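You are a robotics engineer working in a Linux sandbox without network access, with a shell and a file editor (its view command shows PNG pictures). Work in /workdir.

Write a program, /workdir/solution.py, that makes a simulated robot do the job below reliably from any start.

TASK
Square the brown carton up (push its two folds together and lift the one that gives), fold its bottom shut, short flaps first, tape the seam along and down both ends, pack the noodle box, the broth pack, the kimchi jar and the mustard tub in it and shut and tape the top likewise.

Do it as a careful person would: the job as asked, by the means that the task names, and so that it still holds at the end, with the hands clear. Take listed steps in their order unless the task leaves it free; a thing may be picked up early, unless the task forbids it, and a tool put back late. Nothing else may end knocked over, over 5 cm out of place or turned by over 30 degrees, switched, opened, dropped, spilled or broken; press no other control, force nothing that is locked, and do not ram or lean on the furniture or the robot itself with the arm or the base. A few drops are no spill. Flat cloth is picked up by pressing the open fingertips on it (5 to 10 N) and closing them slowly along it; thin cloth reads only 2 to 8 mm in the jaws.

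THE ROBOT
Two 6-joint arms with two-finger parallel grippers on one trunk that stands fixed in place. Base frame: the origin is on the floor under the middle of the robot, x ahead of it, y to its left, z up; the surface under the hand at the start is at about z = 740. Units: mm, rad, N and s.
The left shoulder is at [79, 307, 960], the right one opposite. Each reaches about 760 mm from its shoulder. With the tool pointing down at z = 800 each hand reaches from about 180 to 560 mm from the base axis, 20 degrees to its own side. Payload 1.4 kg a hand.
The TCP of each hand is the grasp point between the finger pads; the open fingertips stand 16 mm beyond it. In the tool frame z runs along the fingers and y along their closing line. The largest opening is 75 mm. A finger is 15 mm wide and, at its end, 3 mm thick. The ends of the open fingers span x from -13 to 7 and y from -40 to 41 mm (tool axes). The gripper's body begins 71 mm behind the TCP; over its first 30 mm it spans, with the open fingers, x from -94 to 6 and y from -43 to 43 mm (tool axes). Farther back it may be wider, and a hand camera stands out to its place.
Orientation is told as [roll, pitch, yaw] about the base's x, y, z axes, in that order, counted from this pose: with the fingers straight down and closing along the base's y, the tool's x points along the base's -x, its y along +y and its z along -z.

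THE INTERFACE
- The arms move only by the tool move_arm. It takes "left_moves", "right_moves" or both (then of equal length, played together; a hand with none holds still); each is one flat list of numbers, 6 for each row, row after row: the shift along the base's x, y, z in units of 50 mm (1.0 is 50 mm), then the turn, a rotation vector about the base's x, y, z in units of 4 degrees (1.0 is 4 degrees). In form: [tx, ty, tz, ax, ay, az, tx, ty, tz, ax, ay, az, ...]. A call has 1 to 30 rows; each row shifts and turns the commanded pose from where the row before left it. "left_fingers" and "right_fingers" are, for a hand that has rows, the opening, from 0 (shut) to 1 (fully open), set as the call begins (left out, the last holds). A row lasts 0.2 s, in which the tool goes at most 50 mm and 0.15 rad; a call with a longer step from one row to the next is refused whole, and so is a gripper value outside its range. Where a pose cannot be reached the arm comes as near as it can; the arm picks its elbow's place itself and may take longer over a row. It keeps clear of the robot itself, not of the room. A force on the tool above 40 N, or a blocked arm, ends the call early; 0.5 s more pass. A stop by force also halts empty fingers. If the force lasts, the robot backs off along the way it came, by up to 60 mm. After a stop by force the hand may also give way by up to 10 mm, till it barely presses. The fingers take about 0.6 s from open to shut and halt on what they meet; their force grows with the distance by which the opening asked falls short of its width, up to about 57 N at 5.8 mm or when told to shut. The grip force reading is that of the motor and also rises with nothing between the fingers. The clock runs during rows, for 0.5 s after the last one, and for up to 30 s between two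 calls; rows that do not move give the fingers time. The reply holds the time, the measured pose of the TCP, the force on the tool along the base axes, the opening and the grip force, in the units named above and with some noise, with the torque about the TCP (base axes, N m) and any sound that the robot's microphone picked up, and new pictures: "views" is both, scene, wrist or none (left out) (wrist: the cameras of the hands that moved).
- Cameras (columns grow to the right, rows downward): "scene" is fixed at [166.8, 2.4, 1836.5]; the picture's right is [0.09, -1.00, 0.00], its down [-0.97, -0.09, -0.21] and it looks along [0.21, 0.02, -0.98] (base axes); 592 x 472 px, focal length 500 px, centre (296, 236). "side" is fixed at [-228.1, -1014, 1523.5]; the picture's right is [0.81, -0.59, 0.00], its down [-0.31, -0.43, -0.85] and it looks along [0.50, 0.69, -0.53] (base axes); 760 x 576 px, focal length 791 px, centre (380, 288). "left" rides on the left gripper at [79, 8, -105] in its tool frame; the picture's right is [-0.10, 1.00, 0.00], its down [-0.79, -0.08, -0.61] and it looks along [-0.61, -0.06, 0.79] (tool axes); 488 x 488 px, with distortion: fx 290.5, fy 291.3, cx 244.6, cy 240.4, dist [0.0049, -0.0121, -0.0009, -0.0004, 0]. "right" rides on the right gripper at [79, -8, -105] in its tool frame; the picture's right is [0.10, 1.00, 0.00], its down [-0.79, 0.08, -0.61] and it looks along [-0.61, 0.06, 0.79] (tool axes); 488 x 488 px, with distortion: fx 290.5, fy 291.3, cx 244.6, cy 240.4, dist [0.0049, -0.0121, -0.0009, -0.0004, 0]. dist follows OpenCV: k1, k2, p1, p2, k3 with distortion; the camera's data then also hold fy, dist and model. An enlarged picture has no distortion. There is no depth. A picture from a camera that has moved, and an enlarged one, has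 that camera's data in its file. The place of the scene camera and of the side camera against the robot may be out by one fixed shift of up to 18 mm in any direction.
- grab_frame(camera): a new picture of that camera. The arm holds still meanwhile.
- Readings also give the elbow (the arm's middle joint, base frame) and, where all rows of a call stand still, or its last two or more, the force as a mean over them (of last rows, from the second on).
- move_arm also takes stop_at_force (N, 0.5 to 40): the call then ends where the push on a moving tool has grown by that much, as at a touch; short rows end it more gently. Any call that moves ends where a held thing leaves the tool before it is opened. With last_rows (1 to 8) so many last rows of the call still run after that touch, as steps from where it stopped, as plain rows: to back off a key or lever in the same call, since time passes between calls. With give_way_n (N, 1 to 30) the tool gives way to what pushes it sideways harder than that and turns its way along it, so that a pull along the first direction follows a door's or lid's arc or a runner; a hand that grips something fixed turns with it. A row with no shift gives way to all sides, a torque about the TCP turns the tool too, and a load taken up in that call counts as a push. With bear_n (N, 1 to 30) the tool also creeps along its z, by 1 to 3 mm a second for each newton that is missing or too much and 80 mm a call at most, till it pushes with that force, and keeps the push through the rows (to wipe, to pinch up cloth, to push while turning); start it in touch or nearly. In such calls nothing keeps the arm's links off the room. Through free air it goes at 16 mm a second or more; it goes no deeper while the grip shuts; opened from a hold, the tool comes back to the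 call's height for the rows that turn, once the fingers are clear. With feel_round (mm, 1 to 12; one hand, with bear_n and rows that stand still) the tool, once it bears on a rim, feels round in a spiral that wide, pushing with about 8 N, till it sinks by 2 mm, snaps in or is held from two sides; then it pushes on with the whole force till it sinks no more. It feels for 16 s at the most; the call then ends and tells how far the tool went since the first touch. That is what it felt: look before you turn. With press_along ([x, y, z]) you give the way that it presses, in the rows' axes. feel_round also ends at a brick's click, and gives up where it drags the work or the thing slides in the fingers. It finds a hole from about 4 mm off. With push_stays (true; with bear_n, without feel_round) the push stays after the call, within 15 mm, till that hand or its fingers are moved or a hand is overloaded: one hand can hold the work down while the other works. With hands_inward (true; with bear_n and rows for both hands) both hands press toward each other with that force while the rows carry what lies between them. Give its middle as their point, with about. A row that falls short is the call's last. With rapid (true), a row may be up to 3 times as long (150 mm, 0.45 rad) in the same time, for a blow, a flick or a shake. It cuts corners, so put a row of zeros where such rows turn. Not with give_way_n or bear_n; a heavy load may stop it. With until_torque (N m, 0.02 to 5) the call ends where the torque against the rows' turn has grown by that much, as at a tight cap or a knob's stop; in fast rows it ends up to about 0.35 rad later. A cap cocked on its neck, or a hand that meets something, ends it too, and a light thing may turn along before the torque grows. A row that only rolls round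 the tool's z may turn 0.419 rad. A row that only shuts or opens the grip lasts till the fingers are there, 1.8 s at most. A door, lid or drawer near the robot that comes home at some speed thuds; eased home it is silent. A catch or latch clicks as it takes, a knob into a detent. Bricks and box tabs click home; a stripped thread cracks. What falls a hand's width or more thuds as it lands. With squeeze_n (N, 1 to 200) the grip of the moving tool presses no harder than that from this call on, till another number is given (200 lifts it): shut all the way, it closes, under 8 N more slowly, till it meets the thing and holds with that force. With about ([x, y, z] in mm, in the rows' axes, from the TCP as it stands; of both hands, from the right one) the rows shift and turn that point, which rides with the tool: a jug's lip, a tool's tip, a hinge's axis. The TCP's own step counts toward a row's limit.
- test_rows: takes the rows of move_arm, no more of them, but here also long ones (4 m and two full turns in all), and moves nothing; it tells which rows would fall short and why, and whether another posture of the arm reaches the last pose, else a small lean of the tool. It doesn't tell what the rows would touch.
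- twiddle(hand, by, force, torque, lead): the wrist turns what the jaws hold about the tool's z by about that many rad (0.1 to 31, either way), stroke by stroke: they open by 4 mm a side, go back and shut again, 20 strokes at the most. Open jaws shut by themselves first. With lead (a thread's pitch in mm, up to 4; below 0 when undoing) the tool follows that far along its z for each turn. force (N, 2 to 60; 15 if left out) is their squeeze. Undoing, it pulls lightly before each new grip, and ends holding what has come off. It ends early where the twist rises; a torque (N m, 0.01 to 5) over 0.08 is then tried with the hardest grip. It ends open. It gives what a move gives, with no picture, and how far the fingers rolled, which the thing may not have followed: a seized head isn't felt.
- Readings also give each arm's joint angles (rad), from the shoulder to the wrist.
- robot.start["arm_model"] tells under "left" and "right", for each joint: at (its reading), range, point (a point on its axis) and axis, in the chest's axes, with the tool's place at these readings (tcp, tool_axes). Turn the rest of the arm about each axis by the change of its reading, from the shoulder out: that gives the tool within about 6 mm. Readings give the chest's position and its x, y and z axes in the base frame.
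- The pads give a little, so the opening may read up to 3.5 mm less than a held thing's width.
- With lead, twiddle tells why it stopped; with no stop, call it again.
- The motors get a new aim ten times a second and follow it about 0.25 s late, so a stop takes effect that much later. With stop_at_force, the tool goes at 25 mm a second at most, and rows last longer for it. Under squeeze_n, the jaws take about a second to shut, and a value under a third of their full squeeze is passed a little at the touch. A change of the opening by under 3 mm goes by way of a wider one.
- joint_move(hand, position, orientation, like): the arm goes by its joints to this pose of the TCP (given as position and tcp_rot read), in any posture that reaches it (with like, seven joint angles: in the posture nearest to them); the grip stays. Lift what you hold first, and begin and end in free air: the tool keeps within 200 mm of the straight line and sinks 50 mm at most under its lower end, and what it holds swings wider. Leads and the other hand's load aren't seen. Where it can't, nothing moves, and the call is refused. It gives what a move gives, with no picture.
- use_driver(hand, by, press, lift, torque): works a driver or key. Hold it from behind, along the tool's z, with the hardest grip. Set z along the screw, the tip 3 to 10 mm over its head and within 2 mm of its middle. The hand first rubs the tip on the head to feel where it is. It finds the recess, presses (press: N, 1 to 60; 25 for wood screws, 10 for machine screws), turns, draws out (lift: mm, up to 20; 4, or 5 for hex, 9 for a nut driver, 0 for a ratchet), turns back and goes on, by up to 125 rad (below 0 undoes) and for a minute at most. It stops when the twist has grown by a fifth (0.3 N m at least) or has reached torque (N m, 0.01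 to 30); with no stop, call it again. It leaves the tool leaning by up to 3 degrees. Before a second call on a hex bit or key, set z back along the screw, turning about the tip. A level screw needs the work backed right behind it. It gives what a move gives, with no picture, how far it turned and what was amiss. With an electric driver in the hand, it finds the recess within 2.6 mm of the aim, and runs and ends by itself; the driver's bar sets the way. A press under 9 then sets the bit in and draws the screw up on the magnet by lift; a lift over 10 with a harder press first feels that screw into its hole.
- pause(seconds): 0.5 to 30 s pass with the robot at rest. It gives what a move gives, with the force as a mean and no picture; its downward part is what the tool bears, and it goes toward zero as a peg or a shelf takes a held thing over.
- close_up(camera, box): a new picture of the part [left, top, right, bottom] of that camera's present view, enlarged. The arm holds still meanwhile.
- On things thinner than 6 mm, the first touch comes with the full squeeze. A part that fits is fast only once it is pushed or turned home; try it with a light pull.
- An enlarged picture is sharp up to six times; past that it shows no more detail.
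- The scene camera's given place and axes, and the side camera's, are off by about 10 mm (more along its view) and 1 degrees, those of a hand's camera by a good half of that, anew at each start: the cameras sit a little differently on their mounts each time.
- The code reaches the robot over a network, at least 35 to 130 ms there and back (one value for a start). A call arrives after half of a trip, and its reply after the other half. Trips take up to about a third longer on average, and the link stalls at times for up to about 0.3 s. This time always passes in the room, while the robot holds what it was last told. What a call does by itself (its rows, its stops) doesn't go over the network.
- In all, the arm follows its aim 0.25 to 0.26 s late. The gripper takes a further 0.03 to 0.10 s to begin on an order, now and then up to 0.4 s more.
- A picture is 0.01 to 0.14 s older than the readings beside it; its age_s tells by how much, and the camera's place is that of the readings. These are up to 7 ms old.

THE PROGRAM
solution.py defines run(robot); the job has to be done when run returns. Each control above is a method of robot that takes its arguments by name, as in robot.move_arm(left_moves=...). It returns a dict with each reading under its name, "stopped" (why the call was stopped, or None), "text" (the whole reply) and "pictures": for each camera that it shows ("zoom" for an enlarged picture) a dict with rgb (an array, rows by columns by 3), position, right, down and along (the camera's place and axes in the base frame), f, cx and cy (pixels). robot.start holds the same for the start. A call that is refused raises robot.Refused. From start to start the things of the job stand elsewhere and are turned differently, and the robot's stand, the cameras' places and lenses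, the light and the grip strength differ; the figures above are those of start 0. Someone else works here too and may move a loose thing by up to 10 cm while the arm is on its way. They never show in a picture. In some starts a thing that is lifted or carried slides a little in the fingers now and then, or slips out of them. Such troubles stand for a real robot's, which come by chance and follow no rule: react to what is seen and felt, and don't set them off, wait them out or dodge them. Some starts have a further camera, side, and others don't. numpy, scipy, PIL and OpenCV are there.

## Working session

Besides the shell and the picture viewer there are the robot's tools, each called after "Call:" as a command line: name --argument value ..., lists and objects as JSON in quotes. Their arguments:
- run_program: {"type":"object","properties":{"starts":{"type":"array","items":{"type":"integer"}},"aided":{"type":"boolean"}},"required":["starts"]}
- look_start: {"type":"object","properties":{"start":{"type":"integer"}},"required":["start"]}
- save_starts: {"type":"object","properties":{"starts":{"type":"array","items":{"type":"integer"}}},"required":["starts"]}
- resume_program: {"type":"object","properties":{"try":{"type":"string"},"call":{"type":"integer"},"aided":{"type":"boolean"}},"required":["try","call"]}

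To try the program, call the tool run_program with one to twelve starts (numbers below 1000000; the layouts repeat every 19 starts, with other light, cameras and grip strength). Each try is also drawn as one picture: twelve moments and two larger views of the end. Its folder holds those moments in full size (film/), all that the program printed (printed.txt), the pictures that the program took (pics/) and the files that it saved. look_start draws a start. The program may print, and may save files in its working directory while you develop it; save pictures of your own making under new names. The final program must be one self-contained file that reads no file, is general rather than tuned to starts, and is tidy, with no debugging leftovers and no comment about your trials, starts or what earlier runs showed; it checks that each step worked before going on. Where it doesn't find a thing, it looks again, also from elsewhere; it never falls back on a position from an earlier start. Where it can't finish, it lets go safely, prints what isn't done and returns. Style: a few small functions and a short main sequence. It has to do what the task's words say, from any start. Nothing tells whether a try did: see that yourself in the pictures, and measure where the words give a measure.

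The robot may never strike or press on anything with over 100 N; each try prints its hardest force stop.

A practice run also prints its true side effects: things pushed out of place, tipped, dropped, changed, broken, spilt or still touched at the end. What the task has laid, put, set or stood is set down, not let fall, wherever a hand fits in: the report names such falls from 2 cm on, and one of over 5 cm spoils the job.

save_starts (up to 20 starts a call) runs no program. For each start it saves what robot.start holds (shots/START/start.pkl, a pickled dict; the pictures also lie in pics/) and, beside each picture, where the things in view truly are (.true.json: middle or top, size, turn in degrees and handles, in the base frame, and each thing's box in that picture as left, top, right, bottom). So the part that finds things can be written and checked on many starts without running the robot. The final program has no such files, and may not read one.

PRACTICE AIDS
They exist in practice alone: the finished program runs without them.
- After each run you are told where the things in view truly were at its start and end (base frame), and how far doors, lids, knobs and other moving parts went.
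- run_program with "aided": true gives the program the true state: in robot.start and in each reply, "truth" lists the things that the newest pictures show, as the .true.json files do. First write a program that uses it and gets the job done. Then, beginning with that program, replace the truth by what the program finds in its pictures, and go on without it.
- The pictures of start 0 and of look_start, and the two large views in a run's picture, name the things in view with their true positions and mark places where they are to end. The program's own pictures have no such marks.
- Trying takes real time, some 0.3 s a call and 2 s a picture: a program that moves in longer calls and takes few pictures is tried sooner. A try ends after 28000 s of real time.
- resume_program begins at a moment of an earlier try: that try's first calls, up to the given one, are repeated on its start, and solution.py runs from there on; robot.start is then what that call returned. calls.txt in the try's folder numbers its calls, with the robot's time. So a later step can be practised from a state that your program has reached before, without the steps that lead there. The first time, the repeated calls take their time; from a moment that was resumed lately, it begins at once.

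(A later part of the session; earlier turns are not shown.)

Call:
run_program --starts '[63,64,66,67,68,71,72,73,74,75,76,77]' --aided true

```text
start 63: the program ran to its end; ended at 1073 s after 505 calls; force stops 0; side effects: none; picture: runs/079_start63/film.png
truly, at the start (base frame, mm): brown carton middle [396.0, -35.0, 742.0], turned -90.0 degrees; noodle box middle [411.0, 259.0, 757.0], turned -8.0 degrees; brown carton inside top [346.0, -35.0, 818.0], turned -90.0 degrees; broth pack middle [429.0, 158.0, 772.0], turned -113.0 degrees; kimchi jar middle [604.0, 205.0, 770.0], turned -64.0 degrees; mustard tub middle [568.0, 332.0, 760.0], turned -113.0 degrees; brown carton front bottom flap middle [302.0, -35.0, 742.0], turned to 0.0 degrees (shut 90.0, open 0.0); brown carton left bottom flap middle [306.0, 0.0, 748.0], turned to 0.0 degrees (shut 90.0, open 0.0); brown carton back bottom flap middle [301.0, -185.0, 751.0], turned to 0.0 degrees (shut 90.0, open 0.0); brown carton left wall middle [396.0, 0.0, 748.0], turned to 2.0 degrees (shut 90.0, open 0.0); brown carton back wall middle [395.0, -185.0, 751.0], turned to 178.0 degrees (shut 90.0, open 0.0); splash pan middle [375.0, 410.0, 749.0], turned -78.0 degrees; brown carton right wall middle [395.0, -221.0, 744.0], turned to 2.0 degrees (shut 90.0, open 0.0); brown carton left top flap middle [486.0, -1.0, 748.0], turned to 0.0 degrees (shut 90.0, open 0.0); brown carton front top flap middle [490.0, -36.0, 742.0], turned to 0.0 degrees (shut 90.0, open 0.0); brown carton back top flap middle [489.0, -186.0, 751.0], turned to 0.0 degrees (shut 90.0, open 0.0)
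truly, at the end (base frame, mm): brown carton middle [442.0, -59.0, 797.0], turned -31.0 degrees; noodle box middle [408.0, -101.0, 764.0], turned -32.0 degrees; brown carton inside top [402.0, -125.0, 748.0], turned -31.0 degrees; kimchi jar middle [411.0, -101.0, 811.0], turned -77.0 degrees; mustard tub middle [382.0, -158.0, 827.0], turned 7.0 degrees; kimchi pot middle [165.0, -745.0, 763.0], turned -90.0 degrees; tie ring middle [358.0, 585.0, 746.0], turned -45.0 degrees; pickled radish pot middle [255.0, -745.0, 763.0], turned -90.0 degrees; splash pan middle [375.0, 410.0, 749.0], turned -78.0 degrees; bean sprout pot middle [345.0, -745.0, 763.0], turned -90.0 degrees; black bean pot middle [165.0, -835.0, 763.0], turned -90.0 degrees; seaweed pot middle [255.0, -835.0, 763.0], turned -90.0 degrees; spinach pot middle [345.0, -835.0, 763.0], turned -90.0 degrees; brown carton back wall middle [362.0, -190.0, 797.0], turned to 89.6 degrees (shut 90.0, open 0.0); red tape gun middle [490.0, -386.0, 769.0], turned -1.0 degrees
truly, parts that move: brown carton front bottom flap turns from 90 (shut) to 0 (open) degrees: 0 at the start, -1.4 to 90.7 on the way, 90 at the end; brown carton left bottom flap turns from 90 (shut) to 0 (open) degrees: 0 at the start, 0 to 152.2 on the way, 89.7 at the end; brown carton back bottom flap turns from 90 (shut) to 0 (open) degrees: 0 at the start, -28.1 to 90.8 on the way, 90 at the end; brown carton left wall turns from 90 (shut) to 0 (open) degrees: 2 at the start, 2 to 135 on the way, 90.4 at the end; brown carton back wall turns from 90 (shut) to 0 (open) degrees: 178 at the start, 45 to 178 on the way, 89.6 at the end; brown carton right wall turns from 90 (shut) to 0 (open) degrees: 2 at the start, 2 to 135 on the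 way, 90.4 at the end; brown carton left top flap turns from 90 (shut) to 0 (open) degrees: 0 at the start, -1.2 to 152.2 on the way, 94.2 at the end; brown carton front top flap turns from 90 (shut) to 0 (open) degrees: 0 at the start, -24.4 to 90.6 on the way, 90.6 at the end

start 64: the program ran to its end; ended at 1136 s after 537 calls; force stops 0; side effects: none; picture: runs/079_start64/film.png
truly, at the start (base frame, mm): brown carton middle [450.0, -175.0, 742.0], turned -90.0 degrees; noodle box middle [385.0, 100.0, 757.0], turned -2.0 degrees; brown carton inside top [400.0, -175.0, 818.0], turned -90.0 degrees; broth pack middle [310.0, -22.0, 772.0], turned 151.0 degrees; kimchi jar middle [523.0, 57.0, 770.0], turned 16.0 degrees; mustard tub middle [563.0, 163.0, 760.0], turned 17.0 degrees; brown carton front bottom flap middle [356.0, -175.0, 742.0], turned to 0.0 degrees (shut 90.0, open 0.0); brown carton left bottom flap middle [360.0, -140.0, 748.0], turned to 0.0 degrees (shut 90.0, open 0.0); brown carton left wall middle [450.0, -140.0, 748.0], turned to 2.0 degrees (shut 90.0, open 0.0); brown carton back bottom flap middle [356.0, -325.0, 751.0], turned to 0.0 degrees (shut 90.0, open 0.0); brown carton back wall middle [450.0, -325.0, 751.0], turned to 178.0 degrees (shut 90.0, open 0.0); brown carton right bottom flap middle [360.0, -360.0, 744.0], turned to -0.0 degrees (shut 90.0, open 0.0); splash pan middle [375.0, 260.0, 749.0], turned -78.0 degrees; brown carton right wall middle [450.0, -360.0, 744.0], turned to 2.0 degrees (shut 90.0, open 0.0); brown carton left top flap middle [540.0, -140.0, 748.0], turned to 0.0 degrees (shut 90.0, open 0.0); brown carton front top flap middle [544.0, -175.0, 742.0], turned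 to 0.0 degrees (shut 90.0, open 0.0)
truly, at the end (base frame, mm): brown carton middle [463.0, -99.0, 797.0], turned -43.0 degrees; noodle box middle [429.0, -143.0, 764.0], turned 136.0 degrees; brown carton inside top [411.0, -155.0, 748.0], turned -43.0 degrees; broth pack middle [385.0, -185.0, 775.0], turned 136.0 degrees; mustard tub middle [392.0, -183.0, 827.0], turned -95.0 degrees; tie ring middle [358.0, 435.0, 746.0], turned -45.0 degrees; red tape gun middle [465.0, -555.0, 769.0], turned 7.0 degrees; brown carton back wall middle [363.0, -215.0, 797.0], turned to 92.5 degrees (shut 90.0, open 0.0); splash pan middle [375.0, 260.0, 749.0], turned -78.0 degrees; brown carton back top flap middle [389.0, -188.0, 853.0], turned to 90.2 degrees (shut 90.0, open 0.0)
truly, parts that move: brown carton front bottom flap turns from 90 (shut) to 0 (open) degrees: 0 at the start, -1.4 to 90.7 on the way, 90 at the end; brown carton left bottom flap turns from 90 (shut) to 0 (open) degrees: 0 at the start, 0 to 160.9 on the way, 89.7 at the end; brown carton left wall turns from 90 (shut) to 0 (open) degrees: 2 at the start, 2 to 135 on the way, 87.5 at the end; brown carton back bottom flap turns from 90 (shut) to 0 (open) degrees: 0 at the start, -35.7 to 90.6 on the way, 90 at the end; brown carton back wall turns from 90 (shut) to 0 (open) degrees: 178 at the start, 45 to 178 on the way, 92.5 at the end; brown carton right bottom flap turns from 90 (shut) to 0 (open) degrees: -0 at the start, -0 to 157.1 on the way, 89.7 at the end; brown carton right wall turns from 90 (shut) to 0 (open) degrees: 2 at the start, 2 to 135.1 on the way, 87.5 at the end; brown carton left top flap turns from 90 (shut) to 0 (open) degrees: 0 at the start, 0 to 160.6 on the way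, 96.9 at the end
Mishap: stopped in row 8 (right hand): the held thing left the tool; the commanded pose is now the measured one

start 66: the program ran to its end; ended at 1237 s after 552 calls; force stops 0; side effects: none; picture: runs/079_start66/film.png
truly, at the start (base frame, mm): noodle box middle [439.0, 121.0, 757.0], turned 1.0 degrees; brown carton inside top [402.0, -175.0, 818.0], turned -90.0 degrees; broth pack middle [373.0, 21.0, 772.0], turned -75.0 degrees; kimchi jar middle [485.0, -4.0, 770.0], turned -62.0 degrees; mustard tub middle [613.0, 77.0, 760.0], turned 56.0 degrees; tie ring middle [358.0, 435.0, 746.0], turned -45.0 degrees; brown carton front bottom flap middle [358.0, -175.0, 742.0], turned to 0.0 degrees (shut 90.0, open 0.0); brown carton left bottom flap middle [362.0, -140.0, 748.0], turned to 0.0 degrees (shut 90.0, open 0.0); brown carton back bottom flap middle [359.0, -325.0, 751.0], turned to 0.0 degrees (shut 90.0, open 0.0); brown carton left wall middle [452.0, -139.0, 748.0], turned to 2.0 degrees (shut 90.0, open 0.0); splash pan middle [375.0, 260.0, 749.0], turned -78.0 degrees; brown carton right bottom flap middle [363.0, -360.0, 744.0], turned to -0.0 degrees (shut 90.0, open 0.0); brown carton back wall middle [453.0, -324.0, 751.0], turned to 178.0 degrees (shut 90.0, open 0.0); brown carton right wall middle [453.0, -360.0, 744.0], turned to 2.0 degrees (shut 90.0, open 0.0); cup washer foot middle [535.0, 385.0, 759.0], turned -90.0 degrees; brown carton left top flap middle [542.0, -139.0, 748.0], turned to 0.0 degrees (shut 90.0, open 0.0)
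truly, at the end (base frame, mm): brown carton middle [461.0, -111.0, 797.0], turned -41.0 degrees; noodle box middle [421.0, -147.0, 764.0], turned -42.0 degrees; brown carton inside top [410.0, -169.0, 748.0], turned -41.0 degrees; broth pack middle [384.0, -199.0, 775.0], turned -39.0 degrees; kimchi jar middle [431.0, -153.0, 811.0], turned -84.0 degrees; mustard tub middle [388.0, -200.0, 827.0], turned -57.0 degrees; tie ring middle [358.0, 435.0, 746.0], turned -45.0 degrees; red tape gun middle [425.0, -513.0, 769.0], turned 12.0 degrees; splash pan middle [375.0, 260.0, 749.0], turned -78.0 degrees; brown carton back wall middle [365.0, -232.0, 797.0], turned to 92.6 degrees (shut 90.0, open 0.0); brown carton back top flap middle [390.0, -203.0, 853.0], turned to 90.3 degrees (shut 90.0, open 0.0); kimchi pot middle [165.0, -895.0, 763.0], turned -90.0 degrees
truly, parts that move: brown carton front bottom flap turns from 90 (shut) to 0 (open) degrees: 0 at the start, -1.3 to 90.5 on the way, 90 at the end; brown carton left bottom flap turns from 90 (shut) to 0 (open) degrees: 0 at the start, 0 to 158.9 on the way, 89.7 at the end; brown carton back bottom flap turns from 90 (shut) to 0 (open) degrees: 0 at the start, -33.9 to 90.4 on the way, 90 at the end; brown carton left wall turns from 90 (shut) to 0 (open) degrees: 2 at the start, 2 to 135 on the way, 87.4 at the end; brown carton right bottom flap turns from 90 (shut) to 0 (open) degrees: -0 at the start, -0 to 151.1 on the way, 89.7 at the end; brown carton back wall turns from 90 (shut) to 0 (open) degrees: 178 at the start, 45 to 178 on the way, 92.6 at the end; brown carton right wall turns from 90 (shut) to 0 (open) degrees: 2 at the start, 2 to 135 on the way, 87.4 at the end; brown carton left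 top flap turns from 90 (shut) to 0 (open) degrees: 0 at the start, -1.3 to 152.4 on the way, 92 at the end
Mishap: the broth pack is not where it was
Mishap: stopped in row 4 (right hand): the held thing left the tool; the commanded pose is now the measured one

start 67: the program ran to its end; ended at 1164 s after 543 calls; force stops 0; side effects: none; picture: runs/079_start67/film.png
truly, at the start (base frame, mm): noodle box middle [396.0, 88.0, 757.0], turned 0.0 degrees; brown carton inside top [400.0, -175.0, 818.0], turned -90.0 degrees; broth pack middle [619.0, 63.0, 772.0], turned -35.0 degrees; kimchi jar middle [408.0, -4.0, 770.0], turned -122.0 degrees; mustard tub middle [546.0, 166.0, 760.0], turned 133.0 degrees; brown carton front bottom flap middle [356.0, -175.0, 742.0], turned to 0.0 degrees (shut 90.0, open 0.0); brown carton left bottom flap middle [360.0, -140.0, 748.0], turned to 0.0 degrees (shut 90.0, open 0.0); brown carton back bottom flap middle [356.0, -325.0, 751.0], turned to 0.0 degrees (shut 90.0, open 0.0); tie ring middle [358.0, 435.0, 746.0], turned -45.0 degrees; brown carton left wall middle [450.0, -140.0, 748.0], turned to 2.0 degrees (shut 90.0, open 0.0); brown carton right bottom flap middle [360.0, -360.0, 744.0], turned to -0.0 degrees (shut 90.0, open 0.0); brown carton back wall middle [450.0, -325.0, 751.0], turned to 178.0 degrees (shut 90.0, open 0.0); brown carton right wall middle [450.0, -360.0, 744.0], turned to 2.0 degrees (shut 90.0, open 0.0); brown carton left top flap middle [540.0, -140.0, 748.0], turned to 0.0 degrees (shut 90.0, open 0.0); splash pan middle [375.0, 260.0, 749.0], turned -78.0 degrees; brown carton front top flap middle [544.0, -175.0, 742.0], turned to 0.0 degrees (shut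 90.0, open 0.0)
truly, at the end (base frame, mm): brown carton middle [441.0, -123.0, 797.0], turned -36.0 degrees; noodle box middle [400.0, -162.0, 764.0], turned 143.0 degrees; brown carton inside top [395.0, -185.0, 748.0], turned -36.0 degrees; broth pack middle [369.0, -217.0, 775.0], turned -35.0 degrees; kimchi jar middle [411.0, -168.0, 811.0], turned -138.0 degrees; mustard tub middle [373.0, -210.0, 827.0], turned 28.0 degrees; tie ring middle [358.0, 435.0, 746.0], turned -45.0 degrees; red tape gun middle [447.0, -517.0, 769.0], turned 6.0 degrees; brown carton back wall middle [351.0, -248.0, 797.0], turned to 90.5 degrees (shut 90.0, open 0.0); brown carton back top flap middle [374.0, -217.0, 853.0], turned to 90.4 degrees (shut 90.0, open 0.0); brown carton right top flap middle [455.0, -229.0, 846.0], turned to 94.6 degrees (shut 90.0, open 0.0); splash pan middle [375.0, 260.0, 749.0], turned -78.0 degrees; brown carton left top flap middle [336.0, -142.0, 845.0], turned to 95.7 degrees (shut 90.0, open 0.0)
truly, parts that move: brown carton front bottom flap turns from 90 (shut) to 0 (open) degrees: 0 at the start, -1.5 to 90.6 on the way, 90 at the end; brown carton left bottom flap turns from 90 (shut) to 0 (open) degrees: 0 at the start, 0 to 153.1 on the way, 89.7 at the end; brown carton back bottom flap turns from 90 (shut) to 0 (open) degrees: 0 at the start, -29.4 to 90.9 on the way, 90 at the end; brown carton left wall turns from 90 (shut) to 0 (open) degrees: 2 at the start, 2 to 135.1 on the way, 89.5 at the end; brown carton right bottom flap turns from 90 (shut) to 0 (open) degrees: -0 at the start, -0 to 155.1 on the way, 89.7 at the end; brown carton back wall turns from 90 (shut) to 0 (open) degrees: 178 at the start, 45 to 178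 on the way, 90.5 at the end; brown carton right wall turns from 90 (shut) to 0 (open) degrees: 2 at the start, 2 to 135.1 on the way, 89.5 at the end; brown carton left top flap turns from 90 (shut) to 0 (open) degrees: 0 at the start, -0.7 to 152.3 on the way, 95.7 at the end

start 68: the program ran to its end; ended at 1122 s after 525 calls; force stops 0; side effects: none; picture: runs/079_start68/film.png
truly, at the start (base frame, mm): brown carton middle [315.0, -206.0, 742.0], turned -92.0 degrees; noodle box middle [350.0, 59.0, 757.0], turned -86.0 degrees; brown carton inside top [265.0, -204.0, 818.0], turned -92.0 degrees; broth pack middle [442.0, -8.0, 772.0], turned 45.0 degrees; kimchi jar middle [220.0, 0.0, 770.0], turned -58.0 degrees; mustard tub middle [428.0, 169.0, 760.0], turned -130.0 degrees; brown carton left wall middle [316.0, -171.0, 748.0], turned to 2.0 degrees (shut 90.0, open 0.0); brown carton back wall middle [309.0, -356.0, 751.0], turned to 178.0 degrees (shut 90.0, open 0.0); brown carton front bottom flap middle [221.0, -203.0, 742.0], turned to 0.0 degrees (shut 90.0, open 0.0); brown carton left bottom flap middle [227.0, -168.0, 748.0], turned to 0.0 degrees (shut 90.0, open 0.0); brown carton front top flap middle [409.0, -210.0, 742.0], turned to 0.0 degrees (shut 90.0, open 0.0); brown carton left top flap middle [406.0, -175.0, 748.0], turned to 0.0 degrees (shut 90.0, open 0.0); brown carton back bottom flap middle [215.0, -352.0, 751.0], turned to 0.0 degrees (shut 90.0, open 0.0); brown carton back top flap middle [403.0, -360.0, 751.0], turned to 0.0 degrees (shut 90.0, open 0.0); brown carton right wall middle [308.0, -391.0, 744.0], turned to 2.0 degrees (shut 90.0, open 0.0); brown carton right bottom flap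 middle [218.0, -388.0, 744.0], turned to -0.0 degrees (shut 90.0, open 0.0)
truly, at the end (base frame, mm): brown carton middle [454.0, -112.0, 797.0], turned -44.0 degrees; noodle box middle [417.0, -151.0, 764.0], turned 135.0 degrees; brown carton inside top [401.0, -167.0, 748.0], turned -44.0 degrees; broth pack middle [375.0, -193.0, 775.0], turned -46.0 degrees; kimchi jar middle [415.0, -151.0, 811.0], turned -82.0 degrees; mustard tub middle [379.0, -186.0, 827.0], turned 114.0 degrees; tie ring middle [258.0, 435.0, 746.0], turned -45.0 degrees; red tape gun middle [395.0, -543.0, 769.0], turned 3.0 degrees; splash pan middle [275.0, 260.0, 749.0], turned -78.0 degrees; cup washer foot middle [435.0, 385.0, 759.0], turned -90.0 degrees; brown carton back wall middle [353.0, -227.0, 797.0], turned to 92.5 degrees (shut 90.0, open 0.0); brown carton back top flap middle [379.0, -200.0, 853.0], turned to 90.2 degrees (shut 90.0, open 0.0); brown carton right top flap middle [456.0, -222.0, 845.0], turned to 95.8 degrees (shut 90.0, open 0.0); pickled radish pot middle [155.0, -895.0, 763.0], turned -90.0 degrees
truly, parts that move: brown carton left wall turns from 90 (shut) to 0 (open) degrees: 2 at the start, 2 to 135.1 on the way, 87.5 at the end; brown carton back wall turns from 90 (shut) to 0 (open) degrees: 178 at the start, 45 to 178 on the way, 92.5 at the end; brown carton front bottom flap turns from 90 (shut) to 0 (open) degrees: 0 at the start, -1.4 to 90.5 on the way, 90 at the end; brown carton left bottom flap turns from 90 (shut) to 0 (open) degrees: 0 at the start, 0 to 161 on the way, 89.7 at the end; brown carton front top flap turns from 90 (shut) to 0 (open) degrees: 0 at the start, -33.2 to 90.4 on the way, 90.4 at the end; brown carton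 left top flap turns from 90 (shut) to 0 (open) degrees: 0 at the start, 0 to 152.7 on the way, 92.1 at the end; brown carton back bottom flap turns from 90 (shut) to 0 (open) degrees: 0 at the start, -22.3 to 90.6 on the way, 90 at the end; brown carton back top flap turns from 90 (shut) to 0 (open) degrees: 0 at the start, -0.8 to 90.5 on the way, 90.2 at the end
Mishap: the broth pack is not where it was

start 71: the program ran to its end; ended at 1181 s after 549 calls; force stops 2, the hardest at 47 N; side effects: none; picture: runs/079_start71/film.png
truly, at the start (base frame, mm): brown carton middle [421.0, -82.0, 742.0], turned -80.0 degrees; noodle box middle [388.0, 185.0, 757.0], turned -2.0 degrees; brown carton inside top [373.0, -90.0, 818.0], turned -80.0 degrees; broth pack middle [364.0, 107.0, 772.0], turned -45.0 degrees; kimchi jar middle [534.0, 184.0, 770.0], turned -59.0 degrees; mustard tub middle [548.0, 276.0, 760.0], turned -20.0 degrees; brown carton left bottom flap middle [327.0, -62.0, 748.0], turned to 0.0 degrees (shut 90.0, open 0.0); brown carton front bottom flap middle [329.0, -97.0, 742.0], turned to 0.0 degrees (shut 90.0, open 0.0); brown carton left wall middle [416.0, -47.0, 748.0], turned to 2.0 degrees (shut 90.0, open 0.0); brown carton back bottom flap middle [354.0, -245.0, 751.0], turned to 0.0 degrees (shut 90.0, open 0.0); tie ring middle [358.0, 535.0, 746.0], turned -45.0 degrees; brown carton back wall middle [447.0, -229.0, 751.0], turned to 178.0 degrees (shut 90.0, open 0.0); brown carton right bottom flap middle [364.0, -279.0, 744.0], turned to -0.0 degrees (shut 90.0, open 0.0); splash pan middle [375.0, 360.0, 749.0], turned -78.0 degrees; brown carton left top flap middle [504.0, -32.0, 748.0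], turned to 0.0 degrees (shut 90.0, open 0.0); brown carton front top flap middle [514.0, -66.0, 742.0], turned to 0.0 degrees (shut 90.0, open 0.0)
truly, at the end (base frame, mm): brown carton middle [473.0, -108.0, 797.0], turned -44.0 degrees; noodle box middle [434.0, -149.0, 764.0], turned -45.0 degrees; brown carton inside top [420.0, -163.0, 748.0], turned -44.0 degrees; broth pack middle [392.0, -189.0, 775.0], turned 138.0 degrees; kimchi jar middle [438.0, -147.0, 811.0], turned -83.0 degrees; mustard tub middle [397.0, -189.0, 827.0], turned -133.0 degrees; tie ring middle [358.0, 535.0, 746.0], turned -45.0 degrees; splash pan middle [375.0, 360.0, 749.0], turned -78.0 degrees; kimchi pot middle [165.0, -795.0, 763.0], turned -90.0 degrees; pickled radish pot middle [255.0, -795.0, 763.0], turned -90.0 degrees; bean sprout pot middle [345.0, -795.0, 763.0], turned -90.0 degrees; brown carton back wall middle [371.0, -223.0, 797.0], turned to 92.2 degrees (shut 90.0, open 0.0); brown carton back top flap middle [398.0, -195.0, 853.0], turned to 90.3 degrees (shut 90.0, open 0.0); cup washer foot middle [535.0, 485.0, 759.0], turned -90.0 degrees; black bean pot middle [165.0, -885.0, 763.0], turned -90.0 degrees; seaweed pot middle [255.0, -885.0, 763.0], turned -90.0 degrees
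truly, parts that move: brown carton left bottom flap turns from 90 (shut) to 0 (open) degrees: 0 at the start, 0 to 161.5 on the way, 89.7 at the end; brown carton front bottom flap turns from 90 (shut) to 0 (open) degrees: 0 at the start, -20.8 to 90.6 on the way, 90 at the end; brown carton left wall turns from 90 (shut) to 0 (open) degrees: 2 at the start, 2 to 135 on the way, 87.8 at the end; brown carton back bottom flap turns from 90 (shut) to 0 (open) degrees: 0 at the start, -36.7 to 90.5 on the way, 90 at the end; brown carton back wall turns from 90 (shut) to 0 (open) degrees: 178 at the start, 45 to 178 on the way, 92.2 at the end; brown carton right bottom flap turns from 90 (shut) to 0 (open) degrees: -0 at the start, -0 to 157.8 on the way, 89.7 at the end; brown carton left top flap turns from 90 (shut) to 0 (open) degrees: 0 at the start, 0 to 152.8 on the way, 92.4 at the end; brown carton front top flap turns from 90 (shut) to 0 (open) degrees: 0 at the start, -37.3 to 90.4 on the way, 90.4 at the end
Mishap: stopped in row 3 (right hand): the force on the tool passed its limit at 45 N (the readings are from after the stop); the commanded pose is now the measured one
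Mishap: a long flap would not give

start 72: the program ran to its end; ended at 1136 s after 536 calls; force stops 0; side effects: none; picture: runs/079_start72/film.png
truly, at the start (base frame, mm): brown carton middle [350.0, -75.0, 742.0], turned -90.0 degrees; noodle box middle [262.0, 141.0, 757.0], turned 130.0 degrees; brown carton inside top [300.0, -75.0, 818.0], turned -90.0 degrees; broth pack middle [524.0, 200.0, 772.0], turned -65.0 degrees; kimchi jar middle [439.0, 129.0, 770.0], turned 57.0 degrees; mustard tub middle [421.0, 262.0, 760.0], turned -29.0 degrees; brown carton left bottom flap middle [260.0, -40.0, 748.0], turned to 0.0 degrees (shut 90.0, open 0.0); brown carton front bottom flap middle [256.0, -75.0, 742.0], turned to 0.0 degrees (shut 90.0, open 0.0); brown carton left wall middle [350.0, -40.0, 748.0], turned to 2.0 degrees (shut 90.0, open 0.0); brown carton back bottom flap middle [256.0, -225.0, 751.0], turned to 0.0 degrees (shut 90.0, open 0.0); brown carton left top flap middle [440.0, -40.0, 748.0], turned to 0.0 degrees (shut 90.0, open 0.0); brown carton back wall middle [350.0, -225.0, 751.0], turned to 178.0 degrees (shut 90.0, open 0.0); brown carton front top flap middle [444.0, -75.0, 742.0], turned to 0.0 degrees (shut 90.0, open 0.0); brown carton right bottom flap middle [260.0, -260.0, 744.0], turned to -0.0 degrees (shut 90.0, open 0.0); brown carton right wall middle [350.0, -260.0, 744.0], turned to 2.0 degrees (shut 90.0, open 0.0); brown carton back top flap middle [444.0, -225.0, 751.0], turned to 0.0 degrees (shut 90.0, open 0.0)
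truly, at the end (base frame, mm): brown carton middle [442.0, -100.0, 797.0], turned -37.0 degrees; noodle box middle [411.0, -145.0, 764.0], turned 140.0 degrees; brown carton inside top [396.0, -161.0, 748.0], turned -37.0 degrees; broth pack middle [367.0, -199.0, 775.0], turned 142.0 degrees; kimchi jar middle [410.0, -151.0, 811.0], turned -159.0 degrees; mustard tub middle [380.0, -193.0, 827.0], turned 84.0 degrees; tie ring middle [258.0, 535.0, 746.0], turned -45.0 degrees; red tape gun middle [368.0, -451.0, 769.0], turned 7.0 degrees; splash pan middle [275.0, 360.0, 749.0], turned -78.0 degrees; pickled radish pot middle [155.0, -795.0, 763.0], turned -90.0 degrees; bean sprout pot middle [245.0, -795.0, 763.0], turned -90.0 degrees; cup washer foot middle [435.0, 485.0, 759.0], turned -90.0 degrees; kimchi pot middle [65.0, -795.0, 763.0], turned -90.0 degrees; brown carton back wall middle [355.0, -227.0, 797.0], turned to 92.5 degrees (shut 90.0, open 0.0); brown carton back top flap middle [378.0, -196.0, 853.0], turned to 90.3 degrees (shut 90.0, open 0.0); seaweed pot middle [155.0, -885.0, 763.0], turned -90.0 degrees
truly, parts that move: brown carton left bottom flap turns from 90 (shut) to 0 (open) degrees: 0 at the start, 0 to 151.9 on the way, 89.7 at the end; brown carton front bottom flap turns from 90 (shut) to 0 (open) degrees: 0 at the start, -1.4 to 90.4 on the way, 90 at the end; brown carton left wall turns from 90 (shut) to 0 (open) degrees: 2 at the start, 2 to 135 on the way, 87.5 at the end; brown carton back bottom flap turns from 90 (shut) to 0 (open) degrees: 0 at the start, -32.9 to 90.5 on the way, 90 at the end; brown carton left top flap turns from 90 (shut) to 0 (open) degrees: 0 at the start, -1.5 to 154.2 on the way, 92.9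 at the end; brown carton back wall turns from 90 (shut) to 0 (open) degrees: 178 at the start, 45 to 178 on the way, 92.5 at the end; brown carton front top flap turns from 90 (shut) to 0 (open) degrees: 0 at the start, -29.2 to 90.4 on the way, 90.4 at the end; brown carton right bottom flap turns from 90 (shut) to 0 (open) degrees: -0 at the start, -0 to 159.3 on the way, 89.7 at the end
Mishap: a long flap would not give
Mishap: the broth pack is not where it was

start 73: the program ran to its end; ended at 1263 s after 601 calls; force stops 1, the hardest at 40 N; side effects: none; picture: runs/079_start73/film.png
truly, at the start (base frame, mm): brown carton middle [305.0, -181.0, 742.0], turned -86.0 degrees; noodle box middle [423.0, 191.0, 757.0], turned 87.0 degrees; brown carton inside top [256.0, -184.0, 818.0], turned -86.0 degrees; broth pack middle [367.0, 9.0, 772.0], turned 45.0 degrees; kimchi jar middle [210.0, 10.0, 770.0], turned 156.0 degrees; mustard tub middle [519.0, 44.0, 760.0], turned -37.0 degrees; tie ring middle [258.0, 435.0, 746.0], turned -45.0 degrees; cup washer foot middle [435.0, 385.0, 759.0], turned -90.0 degrees; splash pan middle [275.0, 260.0, 749.0], turned -78.0 degrees; brown carton back wall middle [317.0, -330.0, 751.0], turned to 178.0 degrees (shut 90.0, open 0.0); brown carton left wall middle [302.0, -146.0, 748.0], turned to 2.0 degrees (shut 90.0, open 0.0); brown carton front top flap middle [399.0, -173.0, 742.0], turned to 0.0 degrees (shut 90.0, open 0.0); brown carton left top flap middle [392.0, -139.0, 748.0], turned to 0.0 degrees (shut 90.0, open 0.0); brown carton back top flap middle [410.0, -323.0, 751.0], turned to 0.0 degrees (shut 90.0, open 0.0); brown carton front bottom flap middle [212.0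, -188.0, 742.0], turned to 0.0 degrees (shut 90.0, open 0.0); brown carton left bottom flap middle [213.0, -153.0, 748.0], turned to 0.0 degrees (shut 90.0, open 0.0)
truly, at the end (base frame, mm): brown carton middle [448.0, -111.0, 797.0], turned -38.0 degrees; noodle box middle [415.0, -157.0, 764.0], turned 139.0 degrees; brown carton inside top [401.0, -172.0, 748.0], turned -38.0 degrees; broth pack middle [374.0, -203.0, 775.0], turned 144.0 degrees; kimchi jar middle [416.0, -157.0, 811.0], turned -121.0 degrees; tie ring middle [258.0, 435.0, 746.0], turned -45.0 degrees; red tape gun middle [355.0, -512.0, 769.0], turned 8.0 degrees; splash pan middle [275.0, 260.0, 749.0], turned -78.0 degrees; brown carton back wall middle [359.0, -237.0, 797.0], turned to 92.5 degrees (shut 90.0, open 0.0); cup washer foot middle [435.0, 385.0, 759.0], turned -90.0 degrees; brown carton back top flap middle [383.0, -206.0, 853.0], turned to 90.2 degrees (shut 90.0, open 0.0); brown carton right top flap middle [461.0, -220.0, 845.0], turned to 96.1 degrees (shut 90.0, open 0.0); pickled radish pot middle [155.0, -895.0, 763.0], turned -90.0 degrees
truly, parts that move: brown carton back wall turns from 90 (shut) to 0 (open) degrees: 178 at the start, 45 to 178 on the way, 92.5 at the end; brown carton left wall turns from 90 (shut) to 0 (open) degrees: 2 at the start, 2 to 135 on the way, 87.5 at the end; brown carton front top flap turns from 90 (shut) to 0 (open) degrees: 0 at the start, -28.9 to 90.5 on the way, 90.5 at the end; brown carton left top flap turns from 90 (shut) to 0 (open) degrees: 0 at the start, -0.4 to 158.4 on the way, 95.6 at the end; brown carton back top flap turns from 90 (shut) to 0 (open) degrees: 0 at the start, -0.9 to 90.5 on the way,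 90.2 at the end; brown carton front bottom flap turns from 90 (shut) to 0 (open) degrees: 0 at the start, -1.4 to 90.6 on the way, 90 at the end; brown carton left bottom flap turns from 90 (shut) to 0 (open) degrees: 0 at the start, 0 to 157.9 on the way, 89.7 at the end; brown carton right bottom flap turns from 90 (shut) to 0 (open) degrees: -0 at the start, -0 to 160.1 on the way, 89.7 at the end
Mishap: the broth pack is not where it was
Mishap: the tape tore

start 74: the program ran to its end; ended at 1185 s after 550 calls; force stops 0; side effects: none; picture: runs/079_start74/film.png
truly, at the start (base frame, mm): brown carton middle [261.0, -154.0, 742.0], turned -74.0 degrees; noodle box middle [337.0, 89.0, 757.0], turned 82.0 degrees; brown carton inside top [213.0, -168.0, 818.0], turned -74.0 degrees; broth pack middle [252.0, 158.0, 772.0], turned -115.0 degrees; kimchi jar middle [449.0, 85.0, 770.0], turned -114.0 degrees; mustard tub middle [420.0, 224.0, 760.0], turned 29.0 degrees; brown carton left wall middle [251.0, -120.0, 748.0], turned to 2.0 degrees (shut 90.0, open 0.0); brown carton left top flap middle [337.0, -96.0, 748.0], turned to 0.0 degrees (shut 90.0, open 0.0); brown carton front top flap middle [351.0, -128.0, 742.0], turned to 0.0 degrees (shut 90.0, open 0.0); brown carton left bottom flap middle [165.0, -145.0, 748.0], turned to 0.0 degrees (shut 90.0, open 0.0); brown carton back wall middle [302.0, -298.0, 751.0], turned to 178.0 degrees (shut 90.0, open 0.0); brown carton front bottom flap middle [170.0, -180.0, 742.0], turned to 0.0 degrees (shut 90.0, open 0.0); brown carton back top flap middle [392.0, -272.0, 751.0], turned to 0.0 degrees (shut 90.0, open 0.0); splash pan middle [275.0, 310.0, 749.0], turned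 -78.0 degrees; brown carton right wall middle [312.0, -332.0, 744.0], turned to 2.0 degrees (shut 90.0, open 0.0); brown carton back bottom flap middle [212.0, -324.0, 751.0], turned to 0.0 degrees (shut 90.0, open 0.0)
truly, at the end (base frame, mm): brown carton middle [446.0, -115.0, 797.0], turned -36.0 degrees; noodle box middle [409.0, -157.0, 764.0], turned -37.0 degrees; brown carton inside top [401.0, -177.0, 748.0], turned -36.0 degrees; kimchi jar middle [415.0, -159.0, 811.0], turned -130.0 degrees; mustard tub middle [379.0, -207.0, 827.0], turned 143.0 degrees; tie ring middle [258.0, 485.0, 746.0], turned -45.0 degrees; red tape gun middle [376.0, -469.0, 769.0], turned 1.0 degrees; splash pan middle [275.0, 310.0, 749.0], turned -78.0 degrees; cup washer foot middle [435.0, 435.0, 759.0], turned -90.0 degrees; brown carton back wall middle [355.0, -239.0, 797.0], turned to 90.2 degrees (shut 90.0, open 0.0); brown carton back top flap middle [378.0, -209.0, 853.0], turned to 90.2 degrees (shut 90.0, open 0.0); pickled radish pot middle [155.0, -845.0, 763.0], turned -90.0 degrees; bean sprout pot middle [245.0, -845.0, 763.0], turned -90.0 degrees; kimchi pot middle [65.0, -845.0, 763.0], turned -90.0 degrees; brown carton right top flap middle [460.0, -221.0, 847.0], turned to 93.6 degrees (shut 90.0, open 0.0)
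truly, parts that move: brown carton left wall turns from 90 (shut) to 0 (open) degrees: 2 at the start, 2 to 135 on the way, 89.8 at the end; brown carton left top flap turns from 90 (shut) to 0 (open) degrees: 0 at the start, -0.7 to 152.2 on the way, 93.8 at the end; brown carton front top flap turns from 90 (shut) to 0 (open) degrees: 0 at the start, -22.1 to 90.6 on the way, 90.6 at the end; brown carton left bottom flap turns from 90 (shut) to 0 (open) degrees: 0 at the start, 0 to 151.3 on the way, 89.8 at the end; brown carton back wall turns from 90 (shut) to 0 (open) degrees: 178 at the start, 45 to 178 on the way, 90.2 at the end; brown carton front bottom flap turns from 90 (shut) to 0 (open) degrees: 0 at the start, -1.4 to 90.7 on the way, 90.1 at the end; brown carton back top flap turns from 90 (shut) to 0 (open) degrees: 0 at the start, -0.5 to 90.5 on the way, 90.2 at the end; brown carton right wall turns from 90 (shut) to 0 (open) degrees: 2 at the start, 2 to 135 on the way, 89.8 at the end
Mishap: stopped in row 7 (left hand): the held thing left the tool; the commanded pose is now the measured one
Mishap: stopped in row 7 (left hand): the held thing left the tool; the commanded pose is now the measured one

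start 75: the program ran to its end; ended at 2361 s after 1273 calls; force stops 0; side effects: none; picture: runs/079_start75/film.png
truly, at the start (base frame, mm): brown carton middle [286.0, -141.0, 742.0], turned -59.0 degrees; noodle box middle [278.0, 154.0, 757.0], turned 15.0 degrees; brown carton inside top [244.0, -167.0, 818.0], turned -59.0 degrees; broth pack middle [210.0, 42.0, 772.0], turned 109.0 degrees; kimchi jar middle [428.0, 83.0, 770.0], turned 166.0 degrees; mustard tub middle [452.0, 171.0, 760.0], turned -173.0 degrees; brown carton back wall middle [364.0, -269.0, 751.0], turned to 178.0 degrees (shut 90.0, open 0.0); brown carton back top flap middle [444.0, -221.0, 751.0], turned to 0.0 degrees (shut 90.0, open 0.0); brown carton front top flap middle [366.0, -92.0, 742.0], turned to 0.0 degrees (shut 90.0, open 0.0); brown carton left wall middle [268.0, -111.0, 748.0], turned to 2.0 degrees (shut 90.0, open 0.0); brown carton right wall middle [382.0, -299.0, 744.0], turned to 2.0 degrees (shut 90.0, open 0.0); brown carton left top flap middle [345.0, -64.0, 748.0], turned to 0.0 degrees (shut 90.0, open 0.0); brown carton back bottom flap middle [283.0, -318.0, 751.0], turned to 0.0 degrees (shut 90.0, open 0.0); brown carton front bottom flap middle [206.0, -189.0, 742.0], turned to 0.0 degrees (shut 90.0, open 0.0); brown carton right bottom flap middle [305.0, -346.0, 744.0], turned to -0.0 degrees (shut 90.0, open 0.0); brown carton left bottom flap middle [191.0, -157.0, 748.0], turned to 0.0 degrees (shut 90.0, open 0.0)
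truly, at the end (base frame, mm): brown carton middle [469.0, -140.0, 797.0], turned -38.0 degrees; noodle box middle [431.0, -182.0, 764.0], turned 142.0 degrees; brown carton inside top [422.0, -201.0, 748.0], turned -38.0 degrees; kimchi jar middle [430.0, -183.0, 811.0], turned 153.0 degrees; mustard tub middle [395.0, -229.0, 827.0], turned 80.0 degrees; tie ring middle [258.0, 485.0, 746.0], turned -45.0 degrees; red tape gun middle [368.0, -482.0, 769.0], turned 41.0 degrees; splash pan middle [275.0, 310.0, 749.0], turned -78.0 degrees; brown carton back wall middle [373.0, -260.0, 797.0], turned to 89.2 degrees (shut 90.0, open 0.0); brown carton back top flap middle [396.0, -230.0, 853.0], turned to 90.4 degrees (shut 90.0, open 0.0); cup washer foot middle [435.0, 435.0, 759.0], turned -90.0 degrees; pickled radish pot middle [155.0, -845.0, 763.0], turned -90.0 degrees; bean sprout pot middle [245.0, -845.0, 763.0], turned -90.0 degrees; brown carton left top flap middle [362.0, -156.0, 846.0], turned to 94.7 degrees (shut 90.0, open 0.0); brown carton right top flap middle [480.0, -245.0, 844.0], turned to 97.7 degrees (shut 90.0, open 0.0); kimchi pot middle [65.0, -845.0, 763.0], turned -90.0 degrees
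truly, parts that move: brown carton back wall turns from 90 (shut) to 0 (open) degrees: 178 at the start, 45 to 178 on the way, 89.2 at the end; brown carton back top flap turns from 90 (shut) to 0 (open) degrees: 0 at the start, -1.1 to 90.7 on the way, 90.4 at the end; brown carton front top flap turns from 90 (shut) to 0 (open) degrees: 0 at the start, -29.8 to 90.8 on the way, 90.7 at the end; brown carton left wall turns from 90 (shut) to 0 (open) degrees: 2 at the start, 2 to 135 on the way, 90.8 at the end; brown carton right wall turns from 90 (shut) to 0 (open) degrees: 2 at the start, 2 to 135 on the way, 90.8 at the end; brown carton left top flap turns from 90 (shut) to 0 (open) degrees: 0 at the start, -1.3 to 152.3 on the way, 94.7 at the end; brown carton back bottom flap turns from 90 (shut) to 0 (open) degrees: 0 at the start, -32.1 to 90.8 on the way, 90 at the end; brown carton front bottom flap turns from 90 (shut) to 0 (open) degrees: 0 at the start, -3.2 to 90.7 on the way, 90.1 at the end
Mishap: the right hand did not meet the carton
Mishap: stopped in row 7 (right hand): the held thing left the tool; the commanded pose is now the measured one
Mishap: the right hand did not meet the carton
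Mishap: stopped in row 2 (right hand): the held thing left the tool; the commanded pose is now the measured one
Mishap: the tape gun ran off the carton
Mishap: the broth pack is not where it was
Mishap: the tape gun ran off the carton
Mishap: the tape gun ran off the carton
Mishap: stopped in row 13 (right hand): the held thing left the tool; the commanded pose is now the measured one
Mishap: the tape gun ran off the carton
Mishap: the tape tore
Mishap: stopped in row 1 (right hand): the held thing left the tool; the commanded pose is now the measured one
Mishap: the tape gun ran off the carton

start 76: the program ran to its end; ended at 1326 s after 573 calls; force stops 0; side effects: none; picture: runs/079_start76/film.png
truly, at the start (base frame, mm): noodle box middle [392.0, 62.0, 757.0], turned -1.0 degrees; brown carton inside top [400.0, -180.0, 818.0], turned -107.0 degrees; broth pack middle [307.0, -72.0, 772.0], turned 24.0 degrees; kimchi jar middle [460.0, -22.0, 770.0], turned -100.0 degrees; mustard tub middle [569.0, -18.0, 760.0], turned 170.0 degrees; brown carton back bottom flap middle [314.0, -310.0, 751.0], turned to 0.0 degrees (shut 90.0, open 0.0); brown carton right bottom flap middle [307.0, -345.0, 744.0], turned to -0.0 degrees (shut 90.0, open 0.0); brown carton back wall middle [403.0, -338.0, 751.0], turned to 178.0 degrees (shut 90.0, open 0.0); brown carton front bottom flap middle [358.0, -167.0, 742.0], turned to 0.0 degrees (shut 90.0, open 0.0); brown carton right wall middle [393.0, -372.0, 744.0], turned to 2.0 degrees (shut 90.0, open 0.0); brown carton left bottom flap middle [372.0, -135.0, 748.0], turned to 0.0 degrees (shut 90.0, open 0.0); brown carton left wall middle [458.0, -162.0, 748.0], turned to 2.0 degrees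 (shut 90.0, open 0.0); brown carton back top flap middle [493.0, -366.0, 751.0], turned to 0.0 degrees (shut 90.0, open 0.0); splash pan middle [375.0, 210.0, 749.0], turned -78.0 degrees; brown carton right top flap middle [479.0, -398.0, 744.0], turned to -0.0 degrees (shut 90.0, open 0.0); brown carton front top flap middle [537.0, -223.0, 742.0], turned to 0.0 degrees (shut 90.0, open 0.0)
truly, at the end (base frame, mm): brown carton middle [450.0, -100.0, 797.0], turned -40.0 degrees; noodle box middle [414.0, -143.0, 764.0], turned 136.0 degrees; brown carton inside top [400.0, -159.0, 748.0], turned -40.0 degrees; broth pack middle [373.0, -190.0, 775.0], turned -44.0 degrees; kimchi jar middle [412.0, -147.0, 811.0], turned -118.0 degrees; mustard tub middle [379.0, -185.0, 827.0], turned -141.0 degrees; tie ring middle [358.0, 385.0, 746.0], turned -45.0 degrees; brown carton back wall middle [355.0, -221.0, 797.0], turned to 92.5 degrees (shut 90.0, open 0.0); brown carton back top flap middle [380.0, -192.0, 853.0], turned to 90.3 degrees (shut 90.0, open 0.0); red tape gun middle [506.0, -579.0, 769.0], turned 2.0 degrees
truly, parts that move: brown carton back bottom flap turns from 90 (shut) to 0 (open) degrees: 0 at the start, -19.3 to 90.7 on the way, 90 at the end; brown carton right bottom flap turns from 90 (shut) to 0 (open) degrees: -0 at the start, -0 to 158.9 on the way, 89.7 at the end; brown carton back wall turns from 90 (shut) to 0 (open) degrees: 178 at the start, 45 to 178 on the way, 92.5 at the end; brown carton front bottom flap turns from 90 (shut) to 0 (open) degrees: 0 at the start, -1.5 to 90.7 on the way, 90 at the end; brown carton right wall turns from 90 (shut) to 0 (open) degrees: 2 at the start, 2 to 135.1 on the way, 87.5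 at the end; brown carton left bottom flap turns from 90 (shut) to 0 (open) degrees: 0 at the start, 0 to 161.6 on the way, 89.7 at the end; brown carton left wall turns from 90 (shut) to 0 (open) degrees: 2 at the start, 2 to 135 on the way, 87.5 at the end; brown carton back top flap turns from 90 (shut) to 0 (open) degrees: 0 at the start, -0.3 to 90.5 on the way, 90.3 at the end

start 77: the program ran to its end; ended at 1105 s after 524 calls; force stops 0; side effects: none; picture: runs/079_start77/film.png
truly, at the start (base frame, mm): brown carton middle [354.0, -78.0, 742.0], turned -73.0 degrees; noodle box middle [334.0, 205.0, 757.0], turned 17.0 degrees; brown carton inside top [307.0, -93.0, 818.0], turned -73.0 degrees; broth pack middle [284.0, 83.0, 772.0], turned -2.0 degrees; kimchi jar middle [368.0, 98.0, 770.0], turned 83.0 degrees; mustard tub middle [506.0, 127.0, 760.0], turned 123.0 degrees; brown carton left bottom flap middle [258.0, -72.0, 748.0], turned to 0.0 degrees (shut 90.0, open 0.0); brown carton front bottom flap middle [265.0, -107.0, 742.0], turned to 0.0 degrees (shut 90.0, open 0.0); brown carton left wall middle [344.0, -45.0, 748.0], turned to 2.0 degrees (shut 90.0, open 0.0); brown carton back bottom flap middle [310.0, -250.0, 751.0], turned to 0.0 degrees (shut 90.0, open 0.0); brown carton back wall middle [399.0, -221.0, 751.0], turned to 178.0 degrees (shut 90.0, open 0.0); brown carton left top flap middle [430.0, -18.0, 748.0], turned to 0.0 degrees (shut 90.0, open 0.0); brown carton front top flap middle [444.0, -50.0, 742.0], turned to 0.0 degrees (shut 90.0, open 0.0); brown carton back top flap middle [489.0, -193.0, 751.0], turned to 0.0 degrees (shut 90.0, open 0.0); splash pan middle [325.0, 360.0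, 749.0], turned -78.0 degrees; red tape gun middle [426.0, -421.0, 769.0], turned -3.0 degrees
truly, at the end (base frame, mm): brown carton middle [465.0, -97.0, 797.0], turned -40.0 degrees; noodle box middle [425.0, -137.0, 764.0], turned 141.0 degrees; brown carton inside top [415.0, -156.0, 748.0], turned -40.0 degrees; broth pack middle [387.0, -189.0, 775.0], turned -37.0 degrees; kimchi jar middle [432.0, -143.0, 811.0], turned 63.0 degrees; mustard tub middle [391.0, -185.0, 827.0], turned 12.0 degrees; tie ring middle [308.0, 535.0, 746.0], turned -45.0 degrees; splash pan middle [325.0, 360.0, 749.0], turned -78.0 degrees; pickled radish pot middle [205.0, -795.0, 763.0], turned -90.0 degrees; kimchi pot middle [115.0, -795.0, 763.0], turned -90.0 degrees; red tape gun middle [441.0, -432.0, 769.0], turned -3.0 degrees; bean sprout pot middle [295.0, -795.0, 763.0], turned -90.0 degrees; cup washer foot middle [485.0, 485.0, 759.0], turned -90.0 degrees; brown carton back wall middle [370.0, -219.0, 797.0], turned to 92.6 degrees (shut 90.0, open 0.0); brown carton back top flap middle [395.0, -190.0, 853.0], turned to 90.2 degrees (shut 90.0, open 0.0); seaweed pot middle [205.0, -885.0, 763.0], turned -90.0 degrees
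truly, parts that move: brown carton left bottom flap turns from 90 (shut) to 0 (open) degrees: 0 at the start, 0 to 160.7 on the way, 89.7 at the end; brown carton front bottom flap turns from 90 (shut) to 0 (open) degrees: 0 at the start, -1.5 to 90.6 on the way, 90 at the end; brown carton left wall turns from 90 (shut) to 0 (open) degrees: 2 at the start, 2 to 135 on the way, 87.4 at the end; brown carton back bottom flap turns from 90 (shut) to 0 (open) degrees: 0 at the start, -32.7 to 90.6 on the way, 90 at the end; brown carton back wall turns from 90 (shut) to 0 (open) degrees: 178 at the start, 45 to 178 on the way, 92.6 at the end; brown carton left top flap turns from 90 (shut) to 0 (open) degrees: 0 at the start, -1 to 152.4 on the way, 92 at the end; brown carton front top flap turns from 90 (shut) to 0 (open) degrees: 0 at the start, -31.6 to 90.4 on the way, 90.4 at the end; brown carton back top flap turns from 90 (shut) to 0 (open) degrees: 0 at the start, -0.7 to 90.5 on the way, 90.2 at the end
```

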